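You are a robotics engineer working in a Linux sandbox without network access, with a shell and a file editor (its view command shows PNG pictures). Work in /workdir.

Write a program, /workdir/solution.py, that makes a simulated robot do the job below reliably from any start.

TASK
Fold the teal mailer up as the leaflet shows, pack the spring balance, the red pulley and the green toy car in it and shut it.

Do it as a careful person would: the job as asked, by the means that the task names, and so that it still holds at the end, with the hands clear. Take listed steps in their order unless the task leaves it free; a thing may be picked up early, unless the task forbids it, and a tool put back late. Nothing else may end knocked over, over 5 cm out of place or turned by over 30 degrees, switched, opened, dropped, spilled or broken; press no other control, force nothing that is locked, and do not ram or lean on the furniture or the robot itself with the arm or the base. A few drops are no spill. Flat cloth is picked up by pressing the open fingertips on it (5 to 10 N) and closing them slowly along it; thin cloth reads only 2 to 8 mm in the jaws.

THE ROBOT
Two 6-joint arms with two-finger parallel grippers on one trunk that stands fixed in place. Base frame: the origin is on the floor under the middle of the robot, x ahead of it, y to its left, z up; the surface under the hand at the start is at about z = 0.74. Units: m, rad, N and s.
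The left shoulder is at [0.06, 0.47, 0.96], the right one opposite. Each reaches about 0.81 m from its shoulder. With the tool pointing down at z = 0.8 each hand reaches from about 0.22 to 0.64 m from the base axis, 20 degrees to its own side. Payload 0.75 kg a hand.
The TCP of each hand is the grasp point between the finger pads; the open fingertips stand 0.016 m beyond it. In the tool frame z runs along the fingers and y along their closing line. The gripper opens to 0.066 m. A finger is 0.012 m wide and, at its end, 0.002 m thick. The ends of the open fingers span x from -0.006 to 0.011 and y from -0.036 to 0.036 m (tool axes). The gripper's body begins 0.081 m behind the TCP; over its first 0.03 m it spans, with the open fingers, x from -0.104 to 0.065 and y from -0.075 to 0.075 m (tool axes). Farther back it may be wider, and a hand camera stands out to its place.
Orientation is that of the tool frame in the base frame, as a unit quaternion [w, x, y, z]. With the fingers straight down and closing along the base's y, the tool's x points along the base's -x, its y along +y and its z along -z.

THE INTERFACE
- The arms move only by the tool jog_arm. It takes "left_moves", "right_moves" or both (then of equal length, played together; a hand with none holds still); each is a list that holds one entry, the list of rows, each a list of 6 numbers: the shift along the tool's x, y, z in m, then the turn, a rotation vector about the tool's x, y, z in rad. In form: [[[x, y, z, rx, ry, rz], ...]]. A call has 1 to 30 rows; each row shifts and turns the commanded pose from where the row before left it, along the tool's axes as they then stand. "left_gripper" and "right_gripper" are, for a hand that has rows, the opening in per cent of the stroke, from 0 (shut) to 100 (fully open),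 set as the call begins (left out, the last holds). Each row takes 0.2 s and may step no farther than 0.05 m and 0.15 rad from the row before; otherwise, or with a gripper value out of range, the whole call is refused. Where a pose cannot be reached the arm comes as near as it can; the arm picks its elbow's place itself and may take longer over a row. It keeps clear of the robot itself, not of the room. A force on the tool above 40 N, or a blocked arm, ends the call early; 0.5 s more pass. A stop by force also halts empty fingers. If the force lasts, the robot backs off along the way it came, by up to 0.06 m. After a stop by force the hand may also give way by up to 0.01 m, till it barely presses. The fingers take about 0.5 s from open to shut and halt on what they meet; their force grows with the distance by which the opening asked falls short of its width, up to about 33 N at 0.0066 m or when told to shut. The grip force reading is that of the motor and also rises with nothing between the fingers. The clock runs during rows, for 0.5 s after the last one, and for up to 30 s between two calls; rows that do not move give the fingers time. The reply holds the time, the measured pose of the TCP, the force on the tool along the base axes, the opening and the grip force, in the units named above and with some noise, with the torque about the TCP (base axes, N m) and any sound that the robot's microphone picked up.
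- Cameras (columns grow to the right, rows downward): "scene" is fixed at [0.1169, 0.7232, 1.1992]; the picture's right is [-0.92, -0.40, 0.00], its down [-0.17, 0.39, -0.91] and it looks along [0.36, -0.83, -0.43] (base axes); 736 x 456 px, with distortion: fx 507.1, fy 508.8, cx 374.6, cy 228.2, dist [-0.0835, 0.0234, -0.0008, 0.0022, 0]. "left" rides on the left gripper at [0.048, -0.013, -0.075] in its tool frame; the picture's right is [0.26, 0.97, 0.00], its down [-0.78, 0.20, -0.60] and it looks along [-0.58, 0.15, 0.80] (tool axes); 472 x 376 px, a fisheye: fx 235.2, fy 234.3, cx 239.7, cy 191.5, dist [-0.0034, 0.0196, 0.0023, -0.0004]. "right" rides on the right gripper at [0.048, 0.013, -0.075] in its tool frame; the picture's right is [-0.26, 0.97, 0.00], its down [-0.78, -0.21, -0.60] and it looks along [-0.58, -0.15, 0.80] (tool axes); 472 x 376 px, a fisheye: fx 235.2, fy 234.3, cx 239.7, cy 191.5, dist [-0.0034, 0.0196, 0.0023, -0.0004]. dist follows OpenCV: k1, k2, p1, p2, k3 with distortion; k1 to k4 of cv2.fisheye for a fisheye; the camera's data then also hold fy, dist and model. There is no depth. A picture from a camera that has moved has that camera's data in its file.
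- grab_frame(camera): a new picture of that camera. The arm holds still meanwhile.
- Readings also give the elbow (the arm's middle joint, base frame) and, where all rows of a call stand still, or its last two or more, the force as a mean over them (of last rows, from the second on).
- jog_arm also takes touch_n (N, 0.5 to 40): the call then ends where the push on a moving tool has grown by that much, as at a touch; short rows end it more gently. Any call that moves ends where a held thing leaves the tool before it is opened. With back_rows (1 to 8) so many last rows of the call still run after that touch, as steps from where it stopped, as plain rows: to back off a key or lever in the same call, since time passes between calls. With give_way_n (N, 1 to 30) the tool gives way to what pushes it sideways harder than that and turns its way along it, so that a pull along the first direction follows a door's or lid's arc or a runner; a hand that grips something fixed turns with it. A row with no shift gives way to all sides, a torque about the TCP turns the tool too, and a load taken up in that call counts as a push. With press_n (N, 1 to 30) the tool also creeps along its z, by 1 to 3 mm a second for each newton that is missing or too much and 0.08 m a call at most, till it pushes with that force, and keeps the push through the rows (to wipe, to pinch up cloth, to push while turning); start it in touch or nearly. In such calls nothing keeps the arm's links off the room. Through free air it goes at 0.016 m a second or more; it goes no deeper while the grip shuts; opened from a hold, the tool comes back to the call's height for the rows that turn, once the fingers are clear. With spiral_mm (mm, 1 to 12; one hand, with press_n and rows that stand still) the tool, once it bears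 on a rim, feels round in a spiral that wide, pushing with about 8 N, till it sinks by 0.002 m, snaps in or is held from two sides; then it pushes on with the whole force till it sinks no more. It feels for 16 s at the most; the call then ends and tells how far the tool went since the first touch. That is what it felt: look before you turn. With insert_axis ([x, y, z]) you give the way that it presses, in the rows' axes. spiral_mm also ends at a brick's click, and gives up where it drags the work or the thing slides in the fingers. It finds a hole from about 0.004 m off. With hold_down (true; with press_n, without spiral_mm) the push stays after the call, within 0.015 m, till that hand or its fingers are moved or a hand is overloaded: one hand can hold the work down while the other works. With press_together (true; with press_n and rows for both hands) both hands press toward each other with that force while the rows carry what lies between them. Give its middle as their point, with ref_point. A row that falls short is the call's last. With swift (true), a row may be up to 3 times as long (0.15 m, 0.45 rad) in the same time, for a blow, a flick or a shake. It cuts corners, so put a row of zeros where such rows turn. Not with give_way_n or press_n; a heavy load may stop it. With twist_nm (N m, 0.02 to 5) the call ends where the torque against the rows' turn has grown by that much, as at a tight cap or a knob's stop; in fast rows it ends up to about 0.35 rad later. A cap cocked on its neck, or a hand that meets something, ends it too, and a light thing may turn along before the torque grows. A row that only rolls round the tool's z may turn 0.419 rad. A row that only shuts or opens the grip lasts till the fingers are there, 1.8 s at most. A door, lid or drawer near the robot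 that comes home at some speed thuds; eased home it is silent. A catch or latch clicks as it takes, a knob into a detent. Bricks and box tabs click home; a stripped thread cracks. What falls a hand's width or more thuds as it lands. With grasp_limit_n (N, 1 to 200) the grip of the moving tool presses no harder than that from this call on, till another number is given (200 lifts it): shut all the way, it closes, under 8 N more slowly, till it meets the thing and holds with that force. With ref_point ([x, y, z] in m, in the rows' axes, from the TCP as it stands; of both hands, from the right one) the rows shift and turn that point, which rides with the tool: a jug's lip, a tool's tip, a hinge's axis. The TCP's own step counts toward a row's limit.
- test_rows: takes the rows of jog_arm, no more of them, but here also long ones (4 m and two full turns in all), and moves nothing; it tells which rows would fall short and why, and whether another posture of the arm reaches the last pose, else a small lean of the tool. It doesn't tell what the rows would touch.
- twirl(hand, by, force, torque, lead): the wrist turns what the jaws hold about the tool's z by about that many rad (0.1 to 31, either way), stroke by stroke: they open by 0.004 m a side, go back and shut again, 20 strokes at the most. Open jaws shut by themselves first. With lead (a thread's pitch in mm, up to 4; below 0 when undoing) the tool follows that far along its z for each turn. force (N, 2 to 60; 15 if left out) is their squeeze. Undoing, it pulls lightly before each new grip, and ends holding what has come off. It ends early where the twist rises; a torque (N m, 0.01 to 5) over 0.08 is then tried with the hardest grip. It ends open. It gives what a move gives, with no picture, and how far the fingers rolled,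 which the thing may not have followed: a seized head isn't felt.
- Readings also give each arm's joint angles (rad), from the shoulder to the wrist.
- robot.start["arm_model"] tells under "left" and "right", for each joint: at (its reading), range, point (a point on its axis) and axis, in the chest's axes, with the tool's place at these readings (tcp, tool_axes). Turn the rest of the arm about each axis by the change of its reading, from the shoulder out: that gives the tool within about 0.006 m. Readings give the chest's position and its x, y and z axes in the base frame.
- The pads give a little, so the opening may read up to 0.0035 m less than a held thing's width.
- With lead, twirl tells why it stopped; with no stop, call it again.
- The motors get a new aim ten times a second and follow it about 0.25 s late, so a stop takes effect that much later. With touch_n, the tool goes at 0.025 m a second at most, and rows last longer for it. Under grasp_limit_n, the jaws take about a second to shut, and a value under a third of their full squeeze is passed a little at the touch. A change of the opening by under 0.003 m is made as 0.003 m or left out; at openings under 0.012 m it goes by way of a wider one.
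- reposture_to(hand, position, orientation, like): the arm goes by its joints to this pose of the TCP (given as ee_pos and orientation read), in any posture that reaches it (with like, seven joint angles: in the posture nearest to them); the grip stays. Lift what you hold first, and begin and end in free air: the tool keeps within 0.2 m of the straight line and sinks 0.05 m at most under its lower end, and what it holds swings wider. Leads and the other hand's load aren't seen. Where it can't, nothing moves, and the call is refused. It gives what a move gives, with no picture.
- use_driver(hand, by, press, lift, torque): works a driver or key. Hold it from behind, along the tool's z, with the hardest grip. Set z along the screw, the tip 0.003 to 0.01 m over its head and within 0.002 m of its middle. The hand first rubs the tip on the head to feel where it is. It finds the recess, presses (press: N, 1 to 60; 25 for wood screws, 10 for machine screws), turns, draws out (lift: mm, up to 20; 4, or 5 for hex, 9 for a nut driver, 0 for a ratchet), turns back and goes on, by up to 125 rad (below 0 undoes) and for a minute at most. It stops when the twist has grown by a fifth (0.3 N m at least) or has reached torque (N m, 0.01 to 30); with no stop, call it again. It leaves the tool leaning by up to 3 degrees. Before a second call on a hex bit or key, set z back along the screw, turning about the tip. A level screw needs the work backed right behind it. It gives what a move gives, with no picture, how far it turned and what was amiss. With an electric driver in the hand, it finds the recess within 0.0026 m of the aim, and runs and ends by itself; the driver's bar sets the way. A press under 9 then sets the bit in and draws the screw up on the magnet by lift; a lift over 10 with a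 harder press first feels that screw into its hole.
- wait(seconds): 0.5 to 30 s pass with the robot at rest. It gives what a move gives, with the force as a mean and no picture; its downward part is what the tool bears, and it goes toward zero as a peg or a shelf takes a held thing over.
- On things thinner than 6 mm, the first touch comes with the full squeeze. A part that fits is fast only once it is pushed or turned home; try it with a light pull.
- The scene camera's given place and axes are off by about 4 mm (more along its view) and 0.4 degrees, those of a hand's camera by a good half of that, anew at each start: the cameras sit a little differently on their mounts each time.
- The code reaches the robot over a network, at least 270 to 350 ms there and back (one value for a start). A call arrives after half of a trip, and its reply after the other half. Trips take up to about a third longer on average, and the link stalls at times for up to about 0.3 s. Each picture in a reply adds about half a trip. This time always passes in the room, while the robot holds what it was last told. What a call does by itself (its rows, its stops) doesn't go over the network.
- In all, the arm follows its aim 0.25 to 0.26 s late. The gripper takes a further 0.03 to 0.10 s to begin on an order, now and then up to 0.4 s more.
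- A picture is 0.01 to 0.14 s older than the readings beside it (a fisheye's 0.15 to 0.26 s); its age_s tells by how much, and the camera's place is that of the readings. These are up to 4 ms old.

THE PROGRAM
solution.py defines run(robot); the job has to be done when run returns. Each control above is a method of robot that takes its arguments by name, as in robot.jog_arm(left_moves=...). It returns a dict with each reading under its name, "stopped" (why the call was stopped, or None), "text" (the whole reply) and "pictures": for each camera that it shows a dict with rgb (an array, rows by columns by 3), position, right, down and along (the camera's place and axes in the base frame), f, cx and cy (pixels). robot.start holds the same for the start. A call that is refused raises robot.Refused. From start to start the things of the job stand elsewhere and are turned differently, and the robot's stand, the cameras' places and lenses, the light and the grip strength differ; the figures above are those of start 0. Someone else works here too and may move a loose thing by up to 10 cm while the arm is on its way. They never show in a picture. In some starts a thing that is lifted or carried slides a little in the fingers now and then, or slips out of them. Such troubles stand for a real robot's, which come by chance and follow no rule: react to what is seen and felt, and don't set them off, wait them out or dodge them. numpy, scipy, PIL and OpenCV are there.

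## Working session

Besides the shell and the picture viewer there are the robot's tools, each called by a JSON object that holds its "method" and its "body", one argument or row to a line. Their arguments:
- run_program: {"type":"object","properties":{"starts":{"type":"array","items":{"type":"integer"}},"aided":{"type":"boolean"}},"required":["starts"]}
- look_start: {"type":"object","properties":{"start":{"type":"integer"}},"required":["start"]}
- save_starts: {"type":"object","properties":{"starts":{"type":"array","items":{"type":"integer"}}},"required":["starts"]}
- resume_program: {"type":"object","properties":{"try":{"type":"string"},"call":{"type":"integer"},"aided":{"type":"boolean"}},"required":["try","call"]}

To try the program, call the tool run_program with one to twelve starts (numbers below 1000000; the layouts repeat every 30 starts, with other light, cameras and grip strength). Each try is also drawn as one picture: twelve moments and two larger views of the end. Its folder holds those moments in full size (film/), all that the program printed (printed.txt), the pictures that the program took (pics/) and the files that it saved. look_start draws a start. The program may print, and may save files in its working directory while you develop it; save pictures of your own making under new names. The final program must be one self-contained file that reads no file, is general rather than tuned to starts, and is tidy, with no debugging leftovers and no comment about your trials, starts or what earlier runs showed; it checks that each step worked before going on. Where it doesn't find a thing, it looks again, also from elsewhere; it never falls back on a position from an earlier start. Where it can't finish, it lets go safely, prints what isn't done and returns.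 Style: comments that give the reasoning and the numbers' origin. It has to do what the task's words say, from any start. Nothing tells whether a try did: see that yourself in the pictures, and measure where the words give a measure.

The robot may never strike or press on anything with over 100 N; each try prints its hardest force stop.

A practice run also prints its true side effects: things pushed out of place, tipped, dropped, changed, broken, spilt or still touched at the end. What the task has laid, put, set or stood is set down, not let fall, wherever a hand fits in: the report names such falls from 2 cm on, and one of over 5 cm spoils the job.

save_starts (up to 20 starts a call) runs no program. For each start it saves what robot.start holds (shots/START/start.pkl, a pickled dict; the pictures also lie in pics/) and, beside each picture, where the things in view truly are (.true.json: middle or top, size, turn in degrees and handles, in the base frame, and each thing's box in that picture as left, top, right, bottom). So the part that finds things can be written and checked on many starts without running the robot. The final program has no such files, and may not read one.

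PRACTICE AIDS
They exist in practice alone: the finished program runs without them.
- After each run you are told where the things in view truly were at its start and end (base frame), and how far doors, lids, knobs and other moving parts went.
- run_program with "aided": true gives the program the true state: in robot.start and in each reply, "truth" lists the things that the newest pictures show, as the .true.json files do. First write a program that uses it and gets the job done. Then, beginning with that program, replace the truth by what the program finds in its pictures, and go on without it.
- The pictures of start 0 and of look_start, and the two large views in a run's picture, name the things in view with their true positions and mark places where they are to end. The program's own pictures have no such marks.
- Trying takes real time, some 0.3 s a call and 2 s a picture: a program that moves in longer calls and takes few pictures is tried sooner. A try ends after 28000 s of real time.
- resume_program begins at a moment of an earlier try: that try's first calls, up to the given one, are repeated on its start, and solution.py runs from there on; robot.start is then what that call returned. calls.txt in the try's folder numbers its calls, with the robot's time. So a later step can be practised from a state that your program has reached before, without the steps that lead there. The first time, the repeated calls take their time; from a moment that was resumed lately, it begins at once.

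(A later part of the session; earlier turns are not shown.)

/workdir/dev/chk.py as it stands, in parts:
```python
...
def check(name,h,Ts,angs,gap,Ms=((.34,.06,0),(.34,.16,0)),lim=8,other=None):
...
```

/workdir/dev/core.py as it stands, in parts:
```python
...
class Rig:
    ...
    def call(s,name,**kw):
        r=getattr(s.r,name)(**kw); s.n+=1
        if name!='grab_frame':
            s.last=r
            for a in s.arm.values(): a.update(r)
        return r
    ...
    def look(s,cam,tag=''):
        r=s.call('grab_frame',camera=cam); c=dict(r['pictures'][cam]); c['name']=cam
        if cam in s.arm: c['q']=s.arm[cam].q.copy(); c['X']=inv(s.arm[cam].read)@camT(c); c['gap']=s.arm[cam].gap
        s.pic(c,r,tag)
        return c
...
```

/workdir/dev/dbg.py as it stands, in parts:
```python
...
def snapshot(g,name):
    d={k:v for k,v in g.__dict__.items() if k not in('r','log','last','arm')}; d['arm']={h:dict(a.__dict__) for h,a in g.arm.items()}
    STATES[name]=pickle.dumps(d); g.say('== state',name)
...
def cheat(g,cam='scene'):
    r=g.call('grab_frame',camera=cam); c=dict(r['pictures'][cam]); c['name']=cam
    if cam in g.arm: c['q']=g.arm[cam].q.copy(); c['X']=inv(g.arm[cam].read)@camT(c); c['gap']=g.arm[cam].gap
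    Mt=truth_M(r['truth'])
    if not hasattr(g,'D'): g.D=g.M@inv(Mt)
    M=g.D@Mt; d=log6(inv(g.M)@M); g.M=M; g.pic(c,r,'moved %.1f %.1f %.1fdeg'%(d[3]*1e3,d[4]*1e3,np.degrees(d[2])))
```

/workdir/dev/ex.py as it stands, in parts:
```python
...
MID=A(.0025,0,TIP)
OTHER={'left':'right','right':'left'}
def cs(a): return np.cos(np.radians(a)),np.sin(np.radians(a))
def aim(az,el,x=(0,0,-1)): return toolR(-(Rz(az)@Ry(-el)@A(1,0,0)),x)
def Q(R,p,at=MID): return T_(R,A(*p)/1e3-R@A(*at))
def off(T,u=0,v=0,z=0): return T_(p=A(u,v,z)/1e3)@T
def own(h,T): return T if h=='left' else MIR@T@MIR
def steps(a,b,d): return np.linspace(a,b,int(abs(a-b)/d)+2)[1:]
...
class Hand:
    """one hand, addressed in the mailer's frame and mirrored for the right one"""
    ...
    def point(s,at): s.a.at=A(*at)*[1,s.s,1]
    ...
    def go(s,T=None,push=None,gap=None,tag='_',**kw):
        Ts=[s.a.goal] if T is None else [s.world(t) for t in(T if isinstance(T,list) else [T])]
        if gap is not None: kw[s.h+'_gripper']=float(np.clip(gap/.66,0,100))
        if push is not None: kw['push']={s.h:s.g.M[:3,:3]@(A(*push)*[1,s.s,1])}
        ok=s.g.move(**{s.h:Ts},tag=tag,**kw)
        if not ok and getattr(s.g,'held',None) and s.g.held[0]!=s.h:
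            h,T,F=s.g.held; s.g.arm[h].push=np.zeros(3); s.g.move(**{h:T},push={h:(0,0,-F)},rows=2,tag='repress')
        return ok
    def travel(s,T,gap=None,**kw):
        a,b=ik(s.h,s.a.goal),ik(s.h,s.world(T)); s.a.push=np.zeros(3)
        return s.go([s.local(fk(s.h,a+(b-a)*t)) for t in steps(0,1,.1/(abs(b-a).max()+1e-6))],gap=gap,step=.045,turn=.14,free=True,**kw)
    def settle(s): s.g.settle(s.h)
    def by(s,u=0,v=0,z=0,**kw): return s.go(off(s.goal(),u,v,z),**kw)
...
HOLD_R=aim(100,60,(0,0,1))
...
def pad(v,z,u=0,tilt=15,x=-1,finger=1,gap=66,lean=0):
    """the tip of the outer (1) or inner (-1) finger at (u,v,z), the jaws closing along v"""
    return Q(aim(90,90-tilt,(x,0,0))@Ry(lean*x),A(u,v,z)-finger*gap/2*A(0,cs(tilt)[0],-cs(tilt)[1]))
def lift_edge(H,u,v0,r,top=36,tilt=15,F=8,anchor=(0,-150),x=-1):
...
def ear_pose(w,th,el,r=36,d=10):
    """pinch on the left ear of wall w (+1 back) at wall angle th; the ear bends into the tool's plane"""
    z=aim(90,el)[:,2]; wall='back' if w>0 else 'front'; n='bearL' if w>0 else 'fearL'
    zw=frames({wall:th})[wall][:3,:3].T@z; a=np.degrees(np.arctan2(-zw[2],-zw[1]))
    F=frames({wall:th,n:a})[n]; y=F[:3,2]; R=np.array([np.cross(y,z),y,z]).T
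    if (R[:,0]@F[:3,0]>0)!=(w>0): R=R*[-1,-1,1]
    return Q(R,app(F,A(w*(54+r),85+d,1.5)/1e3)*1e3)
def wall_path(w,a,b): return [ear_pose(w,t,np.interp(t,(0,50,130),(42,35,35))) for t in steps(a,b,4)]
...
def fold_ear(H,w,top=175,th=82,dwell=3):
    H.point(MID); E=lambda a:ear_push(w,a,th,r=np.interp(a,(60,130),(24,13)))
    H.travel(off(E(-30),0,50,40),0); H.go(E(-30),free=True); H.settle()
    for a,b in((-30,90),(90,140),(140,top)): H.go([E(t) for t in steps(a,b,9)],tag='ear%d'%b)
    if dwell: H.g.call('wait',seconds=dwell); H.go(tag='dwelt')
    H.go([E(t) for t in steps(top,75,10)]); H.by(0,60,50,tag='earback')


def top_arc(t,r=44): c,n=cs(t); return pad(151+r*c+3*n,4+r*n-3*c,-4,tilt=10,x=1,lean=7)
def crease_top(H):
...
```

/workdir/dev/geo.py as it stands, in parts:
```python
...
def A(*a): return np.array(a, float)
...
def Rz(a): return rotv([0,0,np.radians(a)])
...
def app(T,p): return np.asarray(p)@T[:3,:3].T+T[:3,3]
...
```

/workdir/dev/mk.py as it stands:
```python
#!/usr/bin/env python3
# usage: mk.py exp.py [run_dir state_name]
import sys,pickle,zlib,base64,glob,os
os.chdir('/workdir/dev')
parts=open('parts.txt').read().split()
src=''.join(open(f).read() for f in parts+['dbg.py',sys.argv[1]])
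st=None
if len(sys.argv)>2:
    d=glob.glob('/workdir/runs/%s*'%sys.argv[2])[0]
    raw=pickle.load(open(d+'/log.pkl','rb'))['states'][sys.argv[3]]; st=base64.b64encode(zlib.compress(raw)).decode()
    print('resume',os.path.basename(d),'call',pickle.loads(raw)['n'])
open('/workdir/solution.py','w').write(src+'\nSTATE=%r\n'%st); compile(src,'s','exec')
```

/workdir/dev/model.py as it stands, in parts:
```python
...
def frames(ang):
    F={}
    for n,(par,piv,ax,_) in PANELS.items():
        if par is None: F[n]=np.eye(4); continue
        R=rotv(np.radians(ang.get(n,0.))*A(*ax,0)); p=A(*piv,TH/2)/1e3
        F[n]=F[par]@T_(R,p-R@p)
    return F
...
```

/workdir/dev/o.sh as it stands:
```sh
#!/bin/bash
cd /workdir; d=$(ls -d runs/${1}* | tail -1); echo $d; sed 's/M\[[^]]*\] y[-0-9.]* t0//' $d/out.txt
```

```bash
cd /workdir
python3 - <<'E'
s=open('dev/ex.py').read()
i=s.index('def top_arc')
s=s[:i]+'''
def jaw(v,z,ang,gap,finger,u=-20,lean=None):
    """tip of the outer (1) or inner (-1) finger at (v,z); the tool rises at ang from the outward horizontal"""
    return pad(v,z,u,90-ang,-1,finger,gap,np.interp(ang,(45,80),(0,10)) if lean is None else lean)
def on_outer(t,r,out=0): return A(88.2,1.5)+r*A(*cs(t))+out*A(*cs(t-90))
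def scoop_path(): return [jaw(205,0,40,60,1),jaw(152,11,40,60,1),jaw(*on_outer(45,60,1.5),48,60,1),jaw(*on_outer(70,60,1.5),55,60,1),jaw(*on_outer(92,60,1.5),62,60,1)]
def bend(t,ang,gap): return jaw(*on_outer(t,52,-1.5),ang,gap,-1)
def raise_side(H):
    lift_edge(H,-20,151,61,tilt=15,anchor=(0,0)); H.point(MID)
    H.go(jaw(228,25,40,60,1),gap=60); H.go(jaw(226,4,40,60,1),free=True); H.settle(); H.go(jaw(222,0,40,60,1),step=.004,tag='down')
    for T in scoop_path(): H.go(T,step=.008,tag='scoop')
    H.g.call('wait',seconds=5); H.go(tag='dwelt')
    H.go([jaw(*on_outer(t,60,1.5),62,60,1) for t in(70,50)])
def crease_top(H):
    H.go(jaw(*on_outer(45,58,6),62,60,1)); H.go(bend(48,62,24),gap=24,rows=3,tag='astride')
    for t,ang,gap in((44,80,22),(38,100,20),(35,120,14)): H.go(bend(t,ang,gap),gap=gap,turn=.08,tag='bend')
    H.g.call('wait',seconds=8); H.go(tag='dwelt')
    H.go(jaw(*on_outer(42,55,-8),95,40,-1),gap=40,rows=3,tag='relax'); H.by(v=-5,z=75,tag='off')
'''
open('dev/ex.py','w').write(s)
E
cat > dev/a.py <<'E'
exec(open('/workdir/dev/chk.py').read())
exec(open('/workdir/dev/ex.py').read())
W=dict(back=82,front=80,bearL=95,fearL=95)
hold=(own('right',Q(HOLD_R,(-17,13,3))),0)
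for h in('left','right'):
  Ms=((.345,.06,0),(.345,.16,0),(.345,.25,0))
  m=lambda Ts:[own(h,T) for T in Ts]
  w=W if h=='left' else dict(back=82,front=80,bearR=95,fearR=95)
  ho=(own(OTHER[h],Q(HOLD_R,(-17,13,3))),0)
  check('scoop',h,m([jaw(222,0,40,60,1)]+scoop_path()),w,60,Ms,6,ho)
  check('bend',h,m([bend(48,62,24),bend(44,80,22),bend(38,100,20),bend(35,120,14)]),w,20,Ms,6,ho)
  check('roll',h,m([jaw(140,84,70,48,-1),jaw(100,88,70,48,-1),jaw(45,62,70,48,-1),jaw(54,36,80,48,-1)]),w,48,Ms,6,ho)
  check('home',h,m([jaw(66,27,87,24,-1),jaw(80,22,90,10,-1)]),w,15,Ms,6,ho)
E
python3 dev/a.py
```

```text
scoop: tip+/table -2@0 fing+/table 2@0 tip+/innerL 0@1 fing+/innerL 5@1
   y0.06 elbow 2.09..2.39 q3 0.7..1.7 q4 0.42..0.86 roll -1.3..0.2
   y0.16 elbow 2.33..2.41 q3 0.9..1.4 q4 0.47..0.95 roll -1.3..-0.2
   y0.25 elbow 2.26..2.46 q3 0.9..1.1 q4 0.59..1.06 roll -1.2..-0.5
bend: fing-/fearL 2@3 rail/other 4@3
   y0.06 elbow 1.69..2.28 q3 -0.4..1.1 q4 0.37..1.22 roll -0.4..1.2
   y0.16 elbow 2.06..2.45 q3 -0.6..1.2 q4 0.31..1.01 roll -0.7..1.2
   y0.25 elbow 2.31..2.54 q3 -0.7..1.0 q4 0.31..0.85 roll -0.9..1.2
roll: 
   y0.06 elbow 2.00..2.29 q3 -0.1..0.5 q4 0.40..0.47 roll 0.2..1.0
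   y0.16 elbow 2.29..2.46 q3 0.1..0.6 q4 0.33..0.50 roll -0.2..0.7
   y0.25 elbow 2.47..2.50 q3 0.3..0.8 q4 0.28..0.62 roll -0.6..0.2
home: tip+/fearL 2@0 fing+/fearL 3@0 rail/other -1@1 tip-/fearL 2@1 fing-/fearL 3@1
   y0.06 elbow 1.90..1.92 q3 -0.2..-0.2 q4 0.61..0.66 roll 1.1..1.1
   y0.16 elbow 2.22..2.23 q3 -0.3..-0.2 q4 0.44..0.48 roll 0.9..1.0
   y0.25 elbow 2.43..2.43 q3 -0.3..-0.1 q4 0.33..0.35 roll 0.6..0.8
scoop: tip-/table -2@0 fing-/table 2@0 tip-/innerR 0@1 fing-/innerR 5@1
   y0.06 elbow 1.68..2.23 q3 0.4..1.8 q4 0.43..0.74 roll -1.1..0.7
   y0.16 elbow 1.20..1.99 q3 0.2..1.8 q4 0.44..0.69 roll -0.9..1.0
   y0.25 unreachable
bend: fing+/fearR 2@3 rail/other 4@3
   y0.06 elbow 1.06..1.95 q3 -0.4..0.8 q4 0.35..1.55 roll 0.2..1.2
   y0.16 unreachable
   y0.25 unreachable
roll: 
   y0.06 elbow 1.54..1.97 q3 -0.1..0.3 q4 0.49..0.71 roll 0.7..1.2
   y0.16 elbow 0.94..1.59 q3 -0.1..0.1 q4 0.63..1.01 roll 1.0..1.2
   y0.25 unreachable
home: tip-/fearR 2@0 fing-/fearR 3@0 rail/other -1@1 tip+/fearR 2@1 fing+/fearR 3@1
   y0.06 elbow 1.39..1.41 q3 -0.2..-0.2 q4 0.87..0.93 roll 1.2..1.2
   y0.16 elbow 0.63..0.68 q3 -0.2..-0.1 q4 1.24..1.31 roll 1.2..1.2
   y0.25 unreachable
```

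```bash
cd /workdir; cat >> dev/ex.py <<'E'
def on_inner(t,total,s=41):
    """point on the inner wall's outside, s from its crease; the top crease takes the first 92 degrees"""
    top=min(total-10,92); return on_outer(t,59.1)+6.8*A(*cs(t+top))+s*A(*cs(t+total))+1.5*A(*cs(t+total-90))
def roll_side(H):
    H.point(MID); P=lambda t,total,ang,gap,dv=0,dz=0:jaw(*on_inner(t,total)+(dv,dz),ang,gap,-1)
    H.go(P(40,50,65,60,25,40),gap=60); H.go(P(40,50,65,60,22),free=True); H.settle()
    for a in((40,50,65),(55,62,68),(70,72,70),(83,85,72),(85,105,74)): H.go(P(*a,60),step=.006,tag='ell')
    H.g.look('scene','_'); snapshot(H.g,'level')
    for a in((86,120,76,50),(87,135,80,39),(88,150,84,30),(89,165,88,20)): H.go(P(*a),gap=a[3],rows=3,tag='roll')
    H.go(P(90,180,90,10),gap=0,rows=3,still=2,tag='home')
E
cat > dev/e2.py <<'E'
VERB=True
def main(g):
    L,R=Hand(g,'left'),Hand(g,'right'); cheat(g)
    raise_side(L); snapshot(g,'raised'); crease_top(L); cheat(g); snapshot(g,'creased')
    roll_side(L); cheat(g); g.look('left','home'); snapshot(g,'home')
    L.go(gap=40,still=2); L.by(z=70,tag='away'); cheat(g); g.look('left','away'); snapshot(g,'away')
E
dev/mk.py e2.py 025 earsL
```

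```text
resume 025_start23 call 119
```

{"method": "resume_program", "body": {
  "try": "runs/025_start23",
  "call": 119,
  "aided": true
}}

```text
start 23: the program ran to its end; ended at 378 s after 55 calls; force stops 0; side effects: kit box is still touched; picture: runs/028_start23/film.png
truly, at the start (base frame, m): teal mailer middle [0.343, 0.072, 0.741], turned -95.0 degrees; spring balance middle [0.44, -0.339, 0.77], turned 4.0 degrees; teal mailer inside top [0.347, 0.071, 0.743], turned -95.0 degrees; red pulley middle [0.433, -0.269, 0.77], turned 4.0 degrees; green toy car middle [0.442, -0.409, 0.774], turned 4.0 degrees; green car rear left wheel middle [0.419, -0.4, 0.768], turned to 0.0 degrees (shut 0.0, open 360.0); goods board middle [0.437, -0.339, 0.754], turned 4.0 degrees; green car front left wheel middle [0.465, -0.397, 0.768], turned to 0.0 degrees (shut 0.0, open 360.0); teal mailer back wall middle [0.426, 0.064, 0.741], turned to -0.0 degrees (shut 90.0, open 0.0); teal mailer right outer wall middle [0.332, -0.046, 0.741], turned to -0.0 degrees (shut 90.0, open 0.0); teal mailer right back ear middle [0.415, -0.044, 0.741], turned to 0.0 degrees (shut 90.0, open 0.0); teal mailer front wall middle [0.26, 0.079, 0.741], turned to 0.0 degrees (shut 90.0, open 0.0); teal mailer right wall top middle [0.329, -0.079, 0.741], turned to 0.0 degrees (shut 90.0, open 0.0); teal mailer right front ear middle [0.251, -0.029, 0.741], turned to -0.0 degrees (shut 90.0, open 0.0); teal mailer right inner wall middle [0.326, -0.111, 0.741], turned to 0.0 degrees (shut 90.0, open 0.0); teal mailer lid middle [0.508, 0.056, 0.741], turned to -0.0 degrees (shut 90.0, open 0.0)
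truly, at the end (base frame, m): teal mailer middle [0.343, 0.069, 0.741], turned -95.0 degrees; spring balance middle [0.44, -0.339, 0.77], turned 4.0 degrees; teal mailer inside top [0.347, 0.068, 0.743], turned -95.0 degrees; red pulley middle [0.433, -0.269, 0.77], turned 4.0 degrees; green toy car middle [0.442, -0.409, 0.774], turned 4.0 degrees; teal mailer left inner wall middle [0.352, 0.167, 0.81], turned to 63.6 degrees (shut 90.0, open 0.0); teal mailer front wall middle [0.283, 0.074, 0.77], turned to 76.7 degrees (shut 90.0, open 0.0); teal mailer left wall top middle [0.354, 0.192, 0.792], turned to 33.7 degrees (shut 90.0, open 0.0); teal mailer left front ear middle [0.314, 0.157, 0.774], turned to 88.3 degrees (shut 90.0, open 0.0); teal mailer back wall middle [0.404, 0.063, 0.77], turned to 75.7 degrees (shut 90.0, open 0.0); teal mailer left outer wall middle [0.353, 0.174, 0.765], turned to 53.1 degrees (shut 90.0, open 0.0); teal mailer left back ear middle [0.389, 0.151, 0.775], turned to 86.8 degrees (shut 90.0, open 0.0); teal mailer left lid wing middle [0.433, 0.159, 0.85], turned to 0.1 degrees (shut 90.0, open 0.0); teal mailer right front ear middle [0.273, -0.034, 0.769], turned to -1.4 degrees (shut 90.0, open 0.0); teal mailer right outer wall middle [0.332, -0.049, 0.742], turned to 0.1 degrees (shut 90.0, open 0.0); teal mailer right back ear middle [0.394, -0.045, 0.769], turned to -1.2 degrees (shut 90.0, open 0.0)
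truly, parts that move: green car rear left wheel turns from 0 (shut) to 360 (open) degrees: 0 at the start, 0 to 0 on the way, 0 at the end; green car front left wheel turns from 0 (shut) to 360 (open) degrees: 0 at the start, 0 to 0 on the way, 0 at the end; teal mailer back wall turns from 90 (shut) to 0 (open) degrees: -0 at the start, -0 to 75.7 on the way, 75.7 at the end; teal mailer right outer wall turns from 90 (shut) to 0 (open) degrees: -0 at the start, -0 to 0.1 on the way, 0.1 at the end; teal mailer right back ear turns from 90 (shut) to 0 (open) degrees: 0 at the start, -1.2 to 0 on the way, -1.2 at the end; teal mailer front wall turns from 90 (shut) to 0 (open) degrees: 0 at the start, 0 to 76.8 on the way, 76.7 at the end; teal mailer right wall top turns from 90 (shut) to 0 (open) degrees: 0 at the start, 0 to 0.2 on the way, 0.2 at the end; teal mailer right front ear turns from 90 (shut) to 0 (open) degrees: -0 at the start, -1.4 to -0 on the way, -1.4 at the end
```

```bash
cd /workdir; dev/o.sh | cut -c1-170
```

```text
runs/028_start23
120 pic scene moved 0.0 0.0 0.0deg  back:74 bearL:98 fearL:95 front:74
125 touch l at[-21.3 218.4  -0.2] e[-1.3  0.4  0.2] F[-1  1  8] g65.9  back:74 bearL:98 fearL:95 front:74
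126 side l at[-21.1 211.4  -0.1] e[-1.1  1.4  0.3] F[-7 15 10] g65.9  back:74 bearL:98 fearL:95 front:74
127 up l at[-20.7 210.5   6.1] e[-0.7 -0.9 -0.5] F[ 2 10 -3] g65.9  back:74 bearL:98 fearL:95 front:74 outerL:2
128 arc l at[-20.5 200.9  35.8] e[-0.5  1.1 -0.7] F[-2  9  0] g65.9  back:74 bearL:98 fearL:95 front:74 innerL:19 topL:14
130 off l at[-19.2 224.4  31.4] e[ 0.8 -1.3  1. ] F[ 3 -2 -2] g65.9  back:74 bearL:98 fearL:95 front:74 innerL:4
135 down l at[-20.3 203.3  23.7] e[-0.3  0.6  0.7] F[-4  1  5] g59.8  back:74 bearL:98 fearL:95 front:74 innerL:4
136 scoop l at[-14.2 196.   23.6] e[ 5.8 10.3  0.6] F[-4 11 13] g59.8  back:74 bearL:98 fearL:95 front:74 innerL:4
137 scoop l at[-19.2 134.5  33.4] e[ 0.8  1.8 -0.6] F[ 0  2 -4] g60.2  back:74 bearL:98 fearL:95 front:74 innerL:11 outerL:11 topL:7
138 scoop l at[-17.3 112.9  61.3] e[ 2.7  3.5 -1.7] F[ 0  1 -4] g60.3  back:74 bearL:98 fearL:95 front:74 innerL:6 outerL:39 topL:3
139 scoop l at[-17.2  88.7  73.9] e[ 2.8  3.1 -0.6] F[ 0  1 -5] g60.3  back:74 bearL:98 fearL:95 front:74 innerL:6 outerL:63
140 scoop l at[-17.1  62.8  75.7] e[2.9 1.7 0.1] F[-3  4  0] g60.3  back:74 bearL:98 fearL:95 front:74 innerL:6 outerL:86
142 dwelt l at[-18.3  62.1  75.8] e[1.7 1.  0.2] F[ 4 -2 -2] g60.2  back:74 bearL:98 fearL:95 front:74 innerL:6 outerL:87
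143 == state raised
145 astride l at[-16.2 133.9  35. ] e[ 3.8  1.4 -0.5] F[0 0 2] g24.0  back:74 bearL:98 fearL:95 front:74 innerL:6 outerL:43
146 bend l at[-17.8 134.4  36.9] e[ 2.2 -1.   0.1] F[-3  1  2] g21.4  back:74 bearL:98 fearL:95 front:74 innerL:11 outerL:42 topL:7
147 bend l at[-18.  136.2  37.9] e[ 2.  -1.9  1.5] F[-3  3  4] g20.3  back:74 bearL:98 fearL:95 front:74 innerL:20 outerL:38 topL:25
148 bend l at[-18.5 135.6  37.3] e[ 1.5 -0.4  1.2] F[-3  4  3] g14.7  back:74 bearL:98 fearL:95 front:74 innerL:20 outerL:33 topL:53
150 dwelt l at[-18.  135.9  35.8] e[ 2.  -0.1 -0.3] F[ 0 -1  4] g14.7  back:74 bearL:98 fearL:95 front:74 innerL:20 outerL:32 topL:55
151 relax l at[-18.7 144.   47.3] e[1.3 0.4 1.3] F[ 3 -3 -2] g39.8  back:74 bearL:98 fearL:95 front:76 innerL:9 outerL:39 topL:29
152 off l at[-18.  137.2 122.1] e[ 2.  -1.4  1.1] F[ 1  0 -3] g39.8  back:74 bearL:98 fearL:95 front:76 innerL:9 outerL:39 topL:29
153 pic scene moved 0.1 -1.0 0.0deg  back:74 bearL:98 fearL:95 front:76 innerL:9 outerL:39 topL:29
153 == state creased
158 ell l at[-18.7 163.5  75.5] e[1.3 0.1 1. ] F[-4  1  1] g59.7  back:74 bearL:98 fearL:95 front:76 innerL:9 outerL:46 topL:30
159 ell l at[-18.8 129.9  82. ] e[ 1.2 -0.7 -0.4] F[-3  3  1] g59.7  back:74 bearL:98 fearL:95 front:76 innerL:9 outerL:67 topL:32
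160 ell l at[-18.8  99.9  80.2] e[ 1.2 -0.8  2. ] F[-3  2  2] g59.7  back:74 bearL:98 fearL:95 front:76 innerL:10 outerL:83 topL:37
161 ell l at[-18.6  77.5  65.2] e[ 1.4 -0.3  1.8] F[-2  3  3] g59.7  back:74 bearL:104 fearL:105 front:76 innerL:16 outerL:93 topL:53
162 ell l at[-18.3  73.1  50.3] e[ 1.7 -1.7  3.5] F[-2  4  3] g59.7  back:75 bearL:108 fearL:108 front:76 innerL:33 outerL:94 topL:64
163 == state level
164 roll l at[-16.9  68.4  42.9] e[ 3.1 -3.9  4.9] F[-3  3  5] g49.9  back:74 bearL:107 fearL:110 front:76 innerL:59 outerL:94 topL:55
165 roll l at[-17.8  67.6  34.9] e[ 2.2 -4.6  4. ] F[-1  1  4] g39.2  back:73 bearL:98 fearL:97 front:75 innerL:78 outerL:91 topL:53
166 roll l at[-16.8  70.5  31.1] e[ 3.2 -4.9  6. ] F[-3  3  9] g31.7  back:74 bearL:97 fearL:97 front:75 innerL:95 outerL:92 topL:47
167 roll l at[-16.8  73.7  29.2] e[ 3.2 -5.9  8.1] F[-4  7 16] g24.8  back:74 bearL:92 fearL:92 front:75 innerL:108 outerL:90 topL:44
168 home l at[-16.5  75.8  28.6] e[ 3.5 -9.1  9.3] F[-6  4 17] g22.6  back:74 bearL:89 fearL:89 front:76 innerL:111 outerL:89 topL:45
169 pic scene moved 0.0 -0.4 0.0deg  back:75 bearL:89 fearL:89 front:76 innerL:112 outerL:89 topL:44
170 pic left home  back:75 bearL:89 fearL:89 front:76 innerL:112 outerL:89 topL:44
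170 == state home
172 away l at[-15.4  85.7  90.1] e[4.6 0.4 0.7] F[ 0  0 -3] g40.2  back:75 bearL:86 fearL:88 front:76 innerL:63 outerL:53 topL:33
173 pic scene moved 0.0 0.0 0.0deg  back:75 bearL:86 fearL:88 front:76 innerL:63 outerL:53 topL:33
174 pic left away  back:75 bearL:86 fearL:88 front:76 innerL:63 outerL:53 topL:33
174 == state away
```

```bash
cd /workdir
cat > dev/e2.py <<'E'
VERB=True
def main(g):
    L,R=Hand(g,'left'),Hand(g,'right'); g.held=('right',g.arm['right'].goal,15); cheat(g); H=L; w=-1
    lift_edge(H,78*w,85,49); H.point(MID); T=ear_pose(w,0,42,33,28)
    H.by(z=70); H.travel(off(T,0,45,70),45); H.go(off(T,0,30,0),free=True); H.settle()
    H.go(T,step=.006); H.go(gap=10,still=2)
    H.go(ear_pose(w,0,42),step=.006); H.go(gap=0,still=2,tag='pinch')
    for a,b,F in((0,40,2.5),(40,90,2.5)): H.go(wall_path(w,a,b),push=(-F*w,0,0))
    for top,F,dw,n in((143,2,0,1),(143,2,0,3),(143,2,30,1),(143,2,90,1),(155,6,0,1),(155,6,30,1)):
        for k in range(n):
            H.go(wall_path(w,85,top),push=(-F*w,0,0),tag='max' if k==0 else '_')
            for _ in range(dw//30): g.call('wait',seconds=30)
            if k<n-1: H.go(wall_path(w,top,85),push=(0,0,0))
        H.go(wall_path(w,top,82),push=(0,0,0)); H.go(gap=40,still=3,tag='rest %s'%((top,F,dw,n),)); H.go(gap=0,still=2)
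E
dev/mk.py e2.py 018 held
```

```text
resume 018_start23 call 28
```

{"method": "resume_program", "body": {
  "try": "runs/018_start23",
  "call": 28,
  "aided": true
}}

```text
start 23: the program ran to its end; ended at 329 s after 55 calls; force stops 0; side effects: kit box left front ear is still touched; kit box right roll is still touched; picture: runs/029_start23/film.png
truly, at the start (base frame, m): teal mailer middle [0.343, 0.072, 0.741], turned -95.0 degrees; spring balance middle [0.44, -0.339, 0.77], turned 4.0 degrees; teal mailer inside top [0.347, 0.071, 0.743], turned -95.0 degrees; red pulley middle [0.433, -0.269, 0.77], turned 4.0 degrees; green toy car middle [0.442, -0.409, 0.774], turned 4.0 degrees; green car rear left wheel middle [0.419, -0.4, 0.768], turned to 0.0 degrees (shut 0.0, open 360.0); goods board middle [0.437, -0.339, 0.754], turned 4.0 degrees; green car front left wheel middle [0.465, -0.397, 0.768], turned to 0.0 degrees (shut 0.0, open 360.0); teal mailer back wall middle [0.426, 0.064, 0.741], turned to -0.0 degrees (shut 90.0, open 0.0); teal mailer right outer wall middle [0.332, -0.046, 0.741], turned to -0.0 degrees (shut 90.0, open 0.0); teal mailer right back ear middle [0.415, -0.044, 0.741], turned to 0.0 degrees (shut 90.0, open 0.0); teal mailer front wall middle [0.26, 0.079, 0.741], turned to 0.0 degrees (shut 90.0, open 0.0); teal mailer right wall top middle [0.329, -0.079, 0.741], turned to 0.0 degrees (shut 90.0, open 0.0); teal mailer right front ear middle [0.251, -0.029, 0.741], turned to -0.0 degrees (shut 90.0, open 0.0); teal mailer right inner wall middle [0.326, -0.111, 0.741], turned to 0.0 degrees (shut 90.0, open 0.0); teal mailer lid middle [0.508, 0.056, 0.741], turned to -0.0 degrees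 (shut 90.0, open 0.0)
truly, at the end (base frame, m): teal mailer middle [0.346, 0.072, 0.742], turned -95.0 degrees; spring balance middle [0.44, -0.339, 0.77], turned 4.0 degrees; teal mailer inside top [0.35, 0.072, 0.743], turned -95.0 degrees; red pulley middle [0.433, -0.269, 0.77], turned 4.0 degrees; green toy car middle [0.442, -0.409, 0.774], turned 4.0 degrees; teal mailer left front ear middle [0.3, 0.186, 0.769], turned to 4.5 degrees (shut 90.0, open 0.0); teal mailer right wall top middle [0.332, -0.078, 0.741], turned to 0.4 degrees (shut 90.0, open 0.0); teal mailer right inner wall middle [0.329, -0.11, 0.741], turned to 0.2 degrees (shut 90.0, open 0.0); teal mailer right outer wall middle [0.335, -0.045, 0.742], turned to -0.7 degrees (shut 90.0, open 0.0); teal mailer left outer wall middle [0.358, 0.19, 0.742], turned to 0.3 degrees (shut 90.0, open 0.0); teal mailer right front ear middle [0.272, -0.029, 0.769], turned to -14.7 degrees (shut 90.0, open 0.0); teal mailer left wall top middle [0.361, 0.222, 0.742], turned to -0.1 degrees (shut 90.0, open 0.0); teal mailer right back ear middle [0.418, -0.044, 0.743], turned to 1.4 degrees (shut 90.0, open 0.0); teal mailer left inner wall middle [0.364, 0.255, 0.742], turned to -0.0 degrees (shut 90.0, open 0.0); teal mailer front wall middle [0.288, 0.078, 0.771], turned to 80.7 degrees (shut 90.0, open 0.0); teal mailer left back ear middle [0.439, 0.173, 0.742], turned to 0.7 degrees (shut 90.0, open 0.0)
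truly, parts that move: green car rear left wheel turns from 0 (shut) to 360 (open) degrees: 0 at the start, 0 to 0 on the way, 0 at the end; green car front left wheel turns from 0 (shut) to 360 (open) degrees: 0 at the start, 0 to 0 on the way, 0 at the end; teal mailer back wall turns from 90 (shut) to 0 (open) degrees: -0 at the start, -0 to -0 on the way, -0 at the end; teal mailer right outer wall turns from 90 (shut) to 0 (open) degrees: -0 at the start, -3.2 to 1.9 on the way, -0.7 at the end; teal mailer right back ear turns from 90 (shut) to 0 (open) degrees: 0 at the start, 0 to 1.7 on the way, 1.4 at the end; teal mailer front wall turns from 90 (shut) to 0 (open) degrees: 0 at the start, 0 to 148.9 on the way, 80.7 at the end; teal mailer right wall top turns from 90 (shut) to 0 (open) degrees: 0 at the start, 0 to 2.4 on the way, 0.4 at the end; teal mailer right front ear turns from 90 (shut) to 0 (open) degrees: -0 at the start, -29.8 to 0.3 on the way, -14.7 at the end
```

```bash
cd /workdir; dev/o.sh | cut -c1-170
```

```text
runs/029_start23
29 pic scene moved 0.0 0.0 -0.0deg  
34 touch l at[-79.6 140.2   0. ] e[-1.6  0.2  0.4] F[-2  3 13] g65.9  
35 side l at[-79.5 129.9   0.4] e[-1.5 -2.1  0.8] F[-5  9  5] g65.9  
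36 up l at[-79.2 130.    4.8] e[-1.2  0.1 -1.8] F[-3  7 -5] g65.9  fearL:5
37 arc l at[-78.3 122.2  28.8] e[-0.3  1.6 -0.6] F[-2  6 -1] g65.9  fearL:33
39 off l at[-77.2 145.3  25.8] e[ 0.8  0.2 -0.2] F[ 3 -3 -3] g65.9  fearL:12
48 pinch l at[-88.3  90.8   9.3] e[ 1.7 -1.6  1.1] F[-2 -2 -1] g2.1  fearL:40
51 max l at[-30.   94.8  26.9] e[-1.8  1.  -0.2] F[-7  6  6] g2.2 M[.345, .072, .742] y-6.0 t1 fearL:-27 fearR:-3 front:139 outerR:-2
53 rest (143, 2, 0, 1) l at[-58.5  95.3  36.8] e[-0.5  0.3 -0.5] F[ 1 -1  2] g40.0  front:73
55 max l at[-27.5  93.8  29. ] e[0.7 0.  1.9] F[-7  5  9] g2.1 M[.345, .072, .743] y-5.0 t1 fearL:-27 fearR:-4 front:139 outerR:-3 topR:2
61 rest (143, 2, 0, 3) l at[-57.7  94.6  37.2] e[ 0.3 -0.4 -0.1] F[ 2 -1 -4] g40.0  fearL:-2 front:80
63 max l at[-26.   93.1  28.9] e[ 2.2 -0.6  1.8] F[-7  3 11] g2.1 M[.345, .072, .743] y-5.0 t1 fearL:-27 fearR:-4 front:140 outerR:-3 topR:2
66 rest (143, 2, 30, 1) l at[-58.4  96.2  37.3] e[-0.3  1.3 -0. ] F[ 0 -1  0] g40.0  fearL:-3 front:81
68 max l at[-26.5  94.3  28.9] e[1.7 0.6 1.8] F[-9  5 10] g2.2 M[.345, .072, .742] y-6.0 t1 fearL:-27 fearR:-5 front:140 outerR:-2
73 rest (143, 2, 90, 1) l at[-58.3  93.7  37.2] e[-0.2 -1.2 -0.1] F[ 2 -1 -3] g40.0  fearL:-4 front:81
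75 max l at[-17.7  91.8  26.8] e[ 5.9 -1.6  5.2] F[-12   5  13] g3.4  fearL:-29 fearR:-13 front:144
77 rest (155, 6, 0, 1) l at[-59.   95.4  35.9] e[-1.   0.4 -1.4] F[0 0 2] g40.0  fearL:-4 fearR:-6 front:81
79 max l at[-16.9  93.2  26.4] e[ 6.8 -0.3  4.8] F[-11   4  12] g3.2  fearL:-29 fearR:-17 front:146
82 rest (155, 6, 30, 1) l at[-56.8  93.7  37.6] e[ 1.2 -1.2  0.4] F[ 1  0 -3] g40.0  fearL:-6 fearR:-14 front:81
```

```bash
cd /workdir; python3 - <<'E'
s=open('dev/e2.py').read()
i=s.index('    for top,F,dw,n')
s=s[:i]+'''    for top,F,dw,n in((143,2,0,3),(143,2,30,1),(143,2,120,1),(155,5,30,1)):
        for k in range(n):
            H.go(wall_path(w,95,top),push=(-F*w,0,0),tag='max' if k==0 else '_')
            for _ in range(dw//30): g.call('wait',seconds=30)
            if k<n-1: H.go(wall_path(w,top,95),push=(0,0,0))
        H.go(wall_path(w,top,96),push=(0,0,0)); H.go(gap=45,still=3,tag='rest %s'%((top,F,dw,n),))
        g.call('wait',seconds=20); H.go(tag='later'); H.go(gap=0,still=2)
    H.go(wall_path(w,96,60)); H.go(gap=60,still=3,tag='from below')
'''
open('dev/e2.py','w').write(s)
E
dev/mk.py e2.py 018 held
```

```text
resume 018_start23 call 28
```

{"method": "resume_program", "body": {
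  "try": "runs/018_start23",
  "call": 28,
  "aided": true
}}

```text
start 23: the program ran to its end; ended at 423 s after 58 calls; force stops 0; side effects: kit box right roll is still touched; picture: runs/030_start23/film.png
truly, at the start (base frame, m): teal mailer middle [0.343, 0.072, 0.741], turned -95.0 degrees; spring balance middle [0.44, -0.339, 0.77], turned 4.0 degrees; teal mailer inside top [0.347, 0.071, 0.743], turned -95.0 degrees; red pulley middle [0.433, -0.269, 0.77], turned 4.0 degrees; green toy car middle [0.442, -0.409, 0.774], turned 4.0 degrees; green car rear left wheel middle [0.419, -0.4, 0.768], turned to 0.0 degrees (shut 0.0, open 360.0); goods board middle [0.437, -0.339, 0.754], turned 4.0 degrees; green car front left wheel middle [0.465, -0.397, 0.768], turned to 0.0 degrees (shut 0.0, open 360.0); teal mailer back wall middle [0.426, 0.064, 0.741], turned to -0.0 degrees (shut 90.0, open 0.0); teal mailer right outer wall middle [0.332, -0.046, 0.741], turned to -0.0 degrees (shut 90.0, open 0.0); teal mailer right back ear middle [0.415, -0.044, 0.741], turned to 0.0 degrees (shut 90.0, open 0.0); teal mailer front wall middle [0.26, 0.079, 0.741], turned to 0.0 degrees (shut 90.0, open 0.0); teal mailer right wall top middle [0.329, -0.079, 0.741], turned to 0.0 degrees (shut 90.0, open 0.0); teal mailer right front ear middle [0.251, -0.029, 0.741], turned to -0.0 degrees (shut 90.0, open 0.0); teal mailer right inner wall middle [0.326, -0.111, 0.741], turned to 0.0 degrees (shut 90.0, open 0.0); teal mailer lid middle [0.508, 0.056, 0.741], turned to -0.0 degrees (shut 90.0, open 0.0)
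truly, at the end (base frame, m): teal mailer middle [0.346, 0.071, 0.742], turned -95.0 degrees; spring balance middle [0.44, -0.339, 0.77], turned 4.0 degrees; teal mailer inside top [0.35, 0.071, 0.743], turned -95.0 degrees; red pulley middle [0.433, -0.269, 0.77], turned 4.0 degrees; green toy car middle [0.442, -0.409, 0.774], turned 4.0 degrees; teal mailer left front ear middle [0.294, 0.186, 0.768], turned to 1.5 degrees (shut 90.0, open 0.0); teal mailer right wall top middle [0.331, -0.079, 0.741], turned to 0.7 degrees (shut 90.0, open 0.0); teal mailer right inner wall middle [0.328, -0.111, 0.742], turned to 0.1 degrees (shut 90.0, open 0.0); teal mailer right outer wall middle [0.335, -0.046, 0.742], turned to -0.9 degrees (shut 90.0, open 0.0); teal mailer right front ear middle [0.267, -0.029, 0.767], turned to -13.9 degrees (shut 90.0, open 0.0); teal mailer left outer wall middle [0.357, 0.189, 0.742], turned to 0.6 degrees (shut 90.0, open 0.0); teal mailer left wall top middle [0.36, 0.222, 0.742], turned to -0.0 degrees (shut 90.0, open 0.0); teal mailer right back ear middle [0.417, -0.045, 0.743], turned to 1.3 degrees (shut 90.0, open 0.0); teal mailer left inner wall middle [0.363, 0.254, 0.742], turned to -0.1 degrees (shut 90.0, open 0.0); teal mailer front wall middle [0.283, 0.078, 0.77], turned to 71.5 degrees (shut 90.0, open 0.0); teal mailer left back ear middle [0.438, 0.172, 0.742], turned to 0.9 degrees (shut 90.0, open 0.0)
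truly, parts that move: green car rear left wheel turns from 0 (shut) to 360 (open) degrees: 0 at the start, 0 to 0 on the way, 0 at the end; green car front left wheel turns from 0 (shut) to 360 (open) degrees: 0 at the start, 0 to 0 on the way, 0 at the end; teal mailer back wall turns from 90 (shut) to 0 (open) degrees: -0 at the start, -0 to -0 on the way, -0 at the end; teal mailer right outer wall turns from 90 (shut) to 0 (open) degrees: -0 at the start, -4.1 to 1.6 on the way, -0.9 at the end; teal mailer right back ear turns from 90 (shut) to 0 (open) degrees: 0 at the start, 0 to 1.5 on the way, 1.3 at the end; teal mailer front wall turns from 90 (shut) to 0 (open) degrees: 0 at the start, 0 to 148.7 on the way, 71.5 at the end; teal mailer right wall top turns from 90 (shut) to 0 (open) degrees: 0 at the start, 0 to 3.1 on the way, 0.7 at the end; teal mailer right front ear turns from 90 (shut) to 0 (open) degrees: -0 at the start, -28.6 to 0.3 on the way, -13.9 at the end
```

```bash
cd /workdir; dev/o.sh | tail -14| cut -c1-170
```

```text
48 pinch l at[-89.   91.6   8.7] e[ 1.  -0.8  0.5] F[-1 -2 -5] g3.4  fearL:36
51 max l at[-30.   95.   26.6] e[-1.8  1.3 -0.4] F[-12   7  12] g2.2  fearL:-27 fearR:-4 front:140
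57 rest (143, 2, 0, 3) l at[-53.4  95.8  34.9] e[-2.5  0.8 -2.5] F[0 0 2] g45.1  fearL:-4 front:79
59 later l at[-50.2  96.7  36.7] e[ 0.7  1.7 -0.7] F[-1  0 -4] g45.1  fearL:-4 front:79
61 max l at[-25.9  93.8  29.3] e[2.3 0.  2.3] F[-5  2  7] g2.1 M[.346, .071, .743] y-6.0 t1 fearL:-28 fearR:-5 front:139 outerR:-3 topR:2
64 rest (143, 2, 30, 1) l at[-53.7  94.3  34.6] e[-2.7 -0.6 -2.8] F[ 0 -1  1] g45.3  fearL:-5 front:84
66 later l at[-51.9  95.   36. ] e[-1.  -0.  -1.4] F[ 0  0 -4] g45.3  fearL:-5 front:84
68 max l at[-27.6  93.3  28.5] e[ 0.6 -0.4  1.4] F[-7  3  8] g2.1 M[.345, .071, .743] y-6.0 t1 fearL:-28 fearR:-3 front:139 outerR:-3 topR:2
74 rest (143, 2, 120, 1) l at[-55.4  95.4  34.8] e[-4.4  0.4 -2.6] F[1 0 2] g45.1  fearL:-5 front:84
76 later l at[-50.3  95.4  38.7] e[0.6 0.4 1.4] F[ 0  0 -3] g45.1  fearL:-5 front:84
78 max l at[-17.8  92.4  27.2] e[ 5.8 -1.   5.6] F[-12   5  15] g3.4  fearL:-28 fearR:-13 front:145
81 rest (155, 5, 30, 1) l at[-51.2  94.2  36.1] e[-0.2 -0.7 -1.3] F[ 2 -1 -4] g45.1  fearL:-8 fearR:-14 front:88
83 later l at[-51.7  94.9  34.6] e[-0.8 -0.1 -2.8] F[-3  1  3] g45.1  fearL:-8 fearR:-14 front:88
86 from below l at[-71.2  93.5  33.8] e[-2.  -1.  -0.5] F[ 2  0 -4] g60.5  fearR:-13 front:71
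```

```bash
cd /workdir
python3 - <<'E'
s=open('dev/ex.py').read()
s=s.replace("def jaw(v,z","""def wall_poke(w,th,gap=4):
    wall='back' if w>0 else 'front'
    p=app(frames({wall:th})[wall],A(w*(54+48),68,-gap)/1e3)*1e3
    return Q(aim(62,42)@Rz(-90) if w>0 else aim(125,65)@Rz(180),p)
def right_wall(H,w,top=95):
    H.point(MID); T=wall_poke(w,58); H.travel(off(T,0,75,45),0); H.go(off(T,0,40,0),free=True); H.go(T,free=True); H.settle()
    H.go([wall_poke(w,t) for t in steps(58,top,5)],still=2,tag='upright'); H.go([wall_poke(w,t) for t in steps(top,62,6)],tag='let'); H.by(0,45,0); H.by(0,35,55)
def jaw(v,z""",1)
s=s.replace("for t,ang,gap in((44,80,22),(38,100,20),(35,120,14))","for t,ang,gap in((42,80,22),(30,98,18),(18,112,9))")
open('dev/ex.py','w').write(s)
E
cat > dev/a.py <<'E'
exec(open('/workdir/dev/chk.py').read())
exec(open('/workdir/dev/ex.py').read())
for h in('left','right'):
  Ms=((.345,.06,0),(.345,.12,0))
  m=lambda Ts:[own(h,T) for T in Ts]
  ho=(own(OTHER[h],Q(HOLD_R,(-17,13,3))),0)
  for w in(1,-1):
    ts=[58,74,85,95]
    angs=[dict(back=max(t,74) if w>0 else 84,front=max(t,74) if w<0 else 80,bearL=90,fearL=90,bearR=90,fearR=90) for t in ts]
    check('poke%d'%w,h,m([off(wall_poke(w,58),0,75,45),off(wall_poke(w,58),0,40,0)]+[wall_poke(w,t) for t in ts]),angs[:1]*2+angs,0,Ms,8,ho)
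E
python3 dev/a.py
```

```text
poke1: tip-/back 0@3 tip-/lid 0@3 fing-/back 0@3 fing-/lid 0@3 fing-/wingL 0@2 rail/lid 2@3 rail/tuck 0@3 rail/wingL 0@2 fish/wingL 0@2 wrist/wingL 0@3 tip+/back 0@3 tip+/lid 5@3 tip+/bearL 2@3 tip+/wingL 6@5 fing+/back 0@3 fing+/lid 5@3 fing+/bearL 0@3 fing+/wingL 1@3 tip-/bearL 4@3 tip-/wingL 0@5 fing-/bearL 2@3
   y0.06 elbow 1.45..1.59 q3 0.9..1.0 q4 1.11..1.26 roll -0.7..-0.6
   y0.12 elbow 1.56..1.70 q3 0.8..0.9 q4 1.15..1.31 roll -0.8..-0.7
poke-1: cam/shelf 2@1 tip-/front 0@3 fing-/front 0@3 tip+/front 0@3 fing+/front 2@3 tip-/fearL 5@3 fing-/fearL 4@3
   y0.06 elbow 2.23..2.50 q3 -0.4..0.1 q4 0.06..0.20 roll -3.1..3.0 LIMIT
   y0.12 elbow 2.41..2.65 q3 0.2..2.0 q4 0.03..0.21 roll 1.1..3.0
poke1: tip+/back 0@3 tip+/lid 0@3 fing+/back 0@3 fing+/lid 0@3 fing+/wingR 0@2 rail/lid 2@3 rail/tuck 0@3 rail/wingR 0@2 fish/wingR 0@2 wrist/wingR 0@3 tip+/bearR 4@3 tip+/wingR 0@5 fing+/bearR 2@3 tip-/back 0@3 tip-/lid 5@3 tip-/bearR 2@3 tip-/wingR 6@5 fing-/back 0@3 fing-/lid 5@3 fing-/bearR 0@3 fing-/wingR 1@3
   y0.06 elbow 1.05..1.34 q3 0.9..1.0 q4 1.09..1.20 roll -0.4..-0.3
   y0.12 elbow 0.68..1.13 q3 0.9..0.9 q4 1.12..1.21 roll -0.3..-0.1 LIMIT
poke-1: cam/shelf 2@1 tip+/front 0@3 fing+/front 0@3 tip+/fearR 5@3 fing+/fearR 4@3 tip-/front 0@3 fing-/front 2@3
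   y0.06 elbow 1.79..2.11 q3 -0.3..-0.2 q4 0.28..0.40 roll -2.8..-2.6
   y0.12 elbow 1.51..1.88 q3 -0.3..-0.2 q4 0.41..0.54 roll -2.8..-2.6
```

```bash
cd /workdir; python3 - <<'E'
s=open('dev/ex.py').read()
i=s.index('def wall_poke'); j=s.index('def jaw(v,z')
s=s[:i]+'''def right_walls(H):
    H.point(MID); F=lambda u,z=48:jaw(62,z,72,0,0,u,8); B=lambda u,v=115,z=112:jaw(v,z,50,0,0,u,0)
    H.travel(F(-98,85),0); H.go(F(-98),free=True); H.settle(); H.go(F(-59),step=.008,still=2,tag='front up'); H.go(F(-90),step=.008,tag='let'); H.go(F(-90,90))
    H.travel(B(20,160,130)); H.go(B(120,150,120),free=True); H.go(B(120),free=True); H.settle(); H.go(B(52),step=.008,still=2,tag='back up'); H.go(B(100),step=.008,tag='let'); H.go(B(100,165,125))
'''+s[j:]
open('dev/ex.py','w').write(s)
E
cat > dev/e2.py <<'E'
VERB=True
def main(g):
    L,R=Hand(g,'left'),Hand(g,'right'); cheat(g)
    fold_ear(L,-1,150,84,20); fold_ear(L,1,150,84,20); cheat(g); snapshot(g,'earsL')
    right_walls(L); cheat(g); snapshot(g,'upright')
    raise_side(L); snapshot(g,'raised'); crease_top(L); cheat(g); snapshot(g,'creased')
    roll_side(L); cheat(g); g.look('left','home'); snapshot(g,'home')
    L.go(gap=40,still=2); L.by(z=70,tag='away'); cheat(g); g.look('left','away'); snapshot(g,'away')
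E
dev/mk.py e2.py 025 wallsheld
```

```text
resume 025_start23 call 96
```

{"method": "resume_program", "body": {
  "try": "runs/025_start23",
  "call": 96,
  "aided": true
}}

```text
start 23: the program ran to its end; ended at 436 s after 92 calls; force stops 0; side effects: kit box is still touched; picture: runs/031_start23/film.png
truly, at the start (base frame, m): teal mailer middle [0.343, 0.072, 0.741], turned -95.0 degrees; spring balance middle [0.44, -0.339, 0.77], turned 4.0 degrees; teal mailer inside top [0.347, 0.071, 0.743], turned -95.0 degrees; red pulley middle [0.433, -0.269, 0.77], turned 4.0 degrees; green toy car middle [0.442, -0.409, 0.774], turned 4.0 degrees; green car rear left wheel middle [0.419, -0.4, 0.768], turned to 0.0 degrees (shut 0.0, open 360.0); goods board middle [0.437, -0.339, 0.754], turned 4.0 degrees; green car front left wheel middle [0.465, -0.397, 0.768], turned to 0.0 degrees (shut 0.0, open 360.0); teal mailer back wall middle [0.426, 0.064, 0.741], turned to -0.0 degrees (shut 90.0, open 0.0); teal mailer right outer wall middle [0.332, -0.046, 0.741], turned to -0.0 degrees (shut 90.0, open 0.0); teal mailer right back ear middle [0.415, -0.044, 0.741], turned to 0.0 degrees (shut 90.0, open 0.0); teal mailer front wall middle [0.26, 0.079, 0.741], turned to 0.0 degrees (shut 90.0, open 0.0); teal mailer right wall top middle [0.329, -0.079, 0.741], turned to 0.0 degrees (shut 90.0, open 0.0); teal mailer right front ear middle [0.251, -0.029, 0.741], turned to -0.0 degrees (shut 90.0, open 0.0); teal mailer right inner wall middle [0.326, -0.111, 0.741], turned to 0.0 degrees (shut 90.0, open 0.0); teal mailer lid middle [0.508, 0.056, 0.741], turned to -0.0 degrees (shut 90.0, open 0.0)
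truly, at the end (base frame, m): teal mailer middle [0.343, 0.068, 0.741], turned -95.0 degrees; spring balance middle [0.44, -0.339, 0.77], turned 4.0 degrees; teal mailer inside top [0.347, 0.068, 0.743], turned -95.0 degrees; red pulley middle [0.433, -0.269, 0.77], turned 4.0 degrees; green toy car middle [0.442, -0.409, 0.774], turned 4.0 degrees; teal mailer front wall middle [0.286, 0.074, 0.77], turned to 83.2 degrees (shut 90.0, open 0.0); teal mailer left wall top middle [0.351, 0.153, 0.802], turned to 69.5 degrees (shut 90.0, open 0.0); teal mailer left inner wall middle [0.35, 0.149, 0.774], turned to 108.9 degrees (shut 90.0, open 0.0); teal mailer left front ear middle [0.317, 0.156, 0.772], turned to 89.5 degrees (shut 90.0, open 0.0); teal mailer left outer wall middle [0.351, 0.157, 0.771], turned to 89.8 degrees (shut 90.0, open 0.0); teal mailer back wall middle [0.4, 0.063, 0.771], turned to 83.0 degrees (shut 90.0, open 0.0); teal mailer left lid wing middle [0.418, 0.161, 0.853], turned to 1.5 degrees (shut 90.0, open 0.0); teal mailer left back ear middle [0.384, 0.15, 0.772], turned to 89.5 degrees (shut 90.0, open 0.0); teal mailer right front ear middle [0.276, -0.035, 0.769], turned to -1.4 degrees (shut 90.0, open 0.0); teal mailer right outer wall middle [0.333, -0.049, 0.742], turned to 0.0 degrees (shut 90.0, open 0.0); teal mailer right back ear middle [0.391, -0.045, 0.769], turned to -1.2 degrees (shut 90.0, open 0.0)
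truly, parts that move: green car rear left wheel turns from 0 (shut) to 360 (open) degrees: 0 at the start, 0 to 0 on the way, 0 at the end; green car front left wheel turns from 0 (shut) to 360 (open) degrees: 0 at the start, 0 to 0 on the way, 0 at the end; teal mailer back wall turns from 90 (shut) to 0 (open) degrees: -0 at the start, -0 to 90 on the way, 83 at the end; teal mailer right outer wall turns from 90 (shut) to 0 (open) degrees: -0 at the start, -3.7 to 2.5 on the way, 0 at the end; teal mailer right back ear turns from 90 (shut) to 0 (open) degrees: 0 at the start, -8.6 to 0.2 on the way, -1.2 at the end; teal mailer front wall turns from 90 (shut) to 0 (open) degrees: 0 at the start, -0.1 to 141 on the way, 83.2 at the end; teal mailer right wall top turns from 90 (shut) to 0 (open) degrees: 0 at the start, 0 to 2.7 on the way, 0.2 at the end; teal mailer right front ear turns from 90 (shut) to 0 (open) degrees: -0 at the start, -9.7 to 1.9 on the way, -1.4 at the end
```

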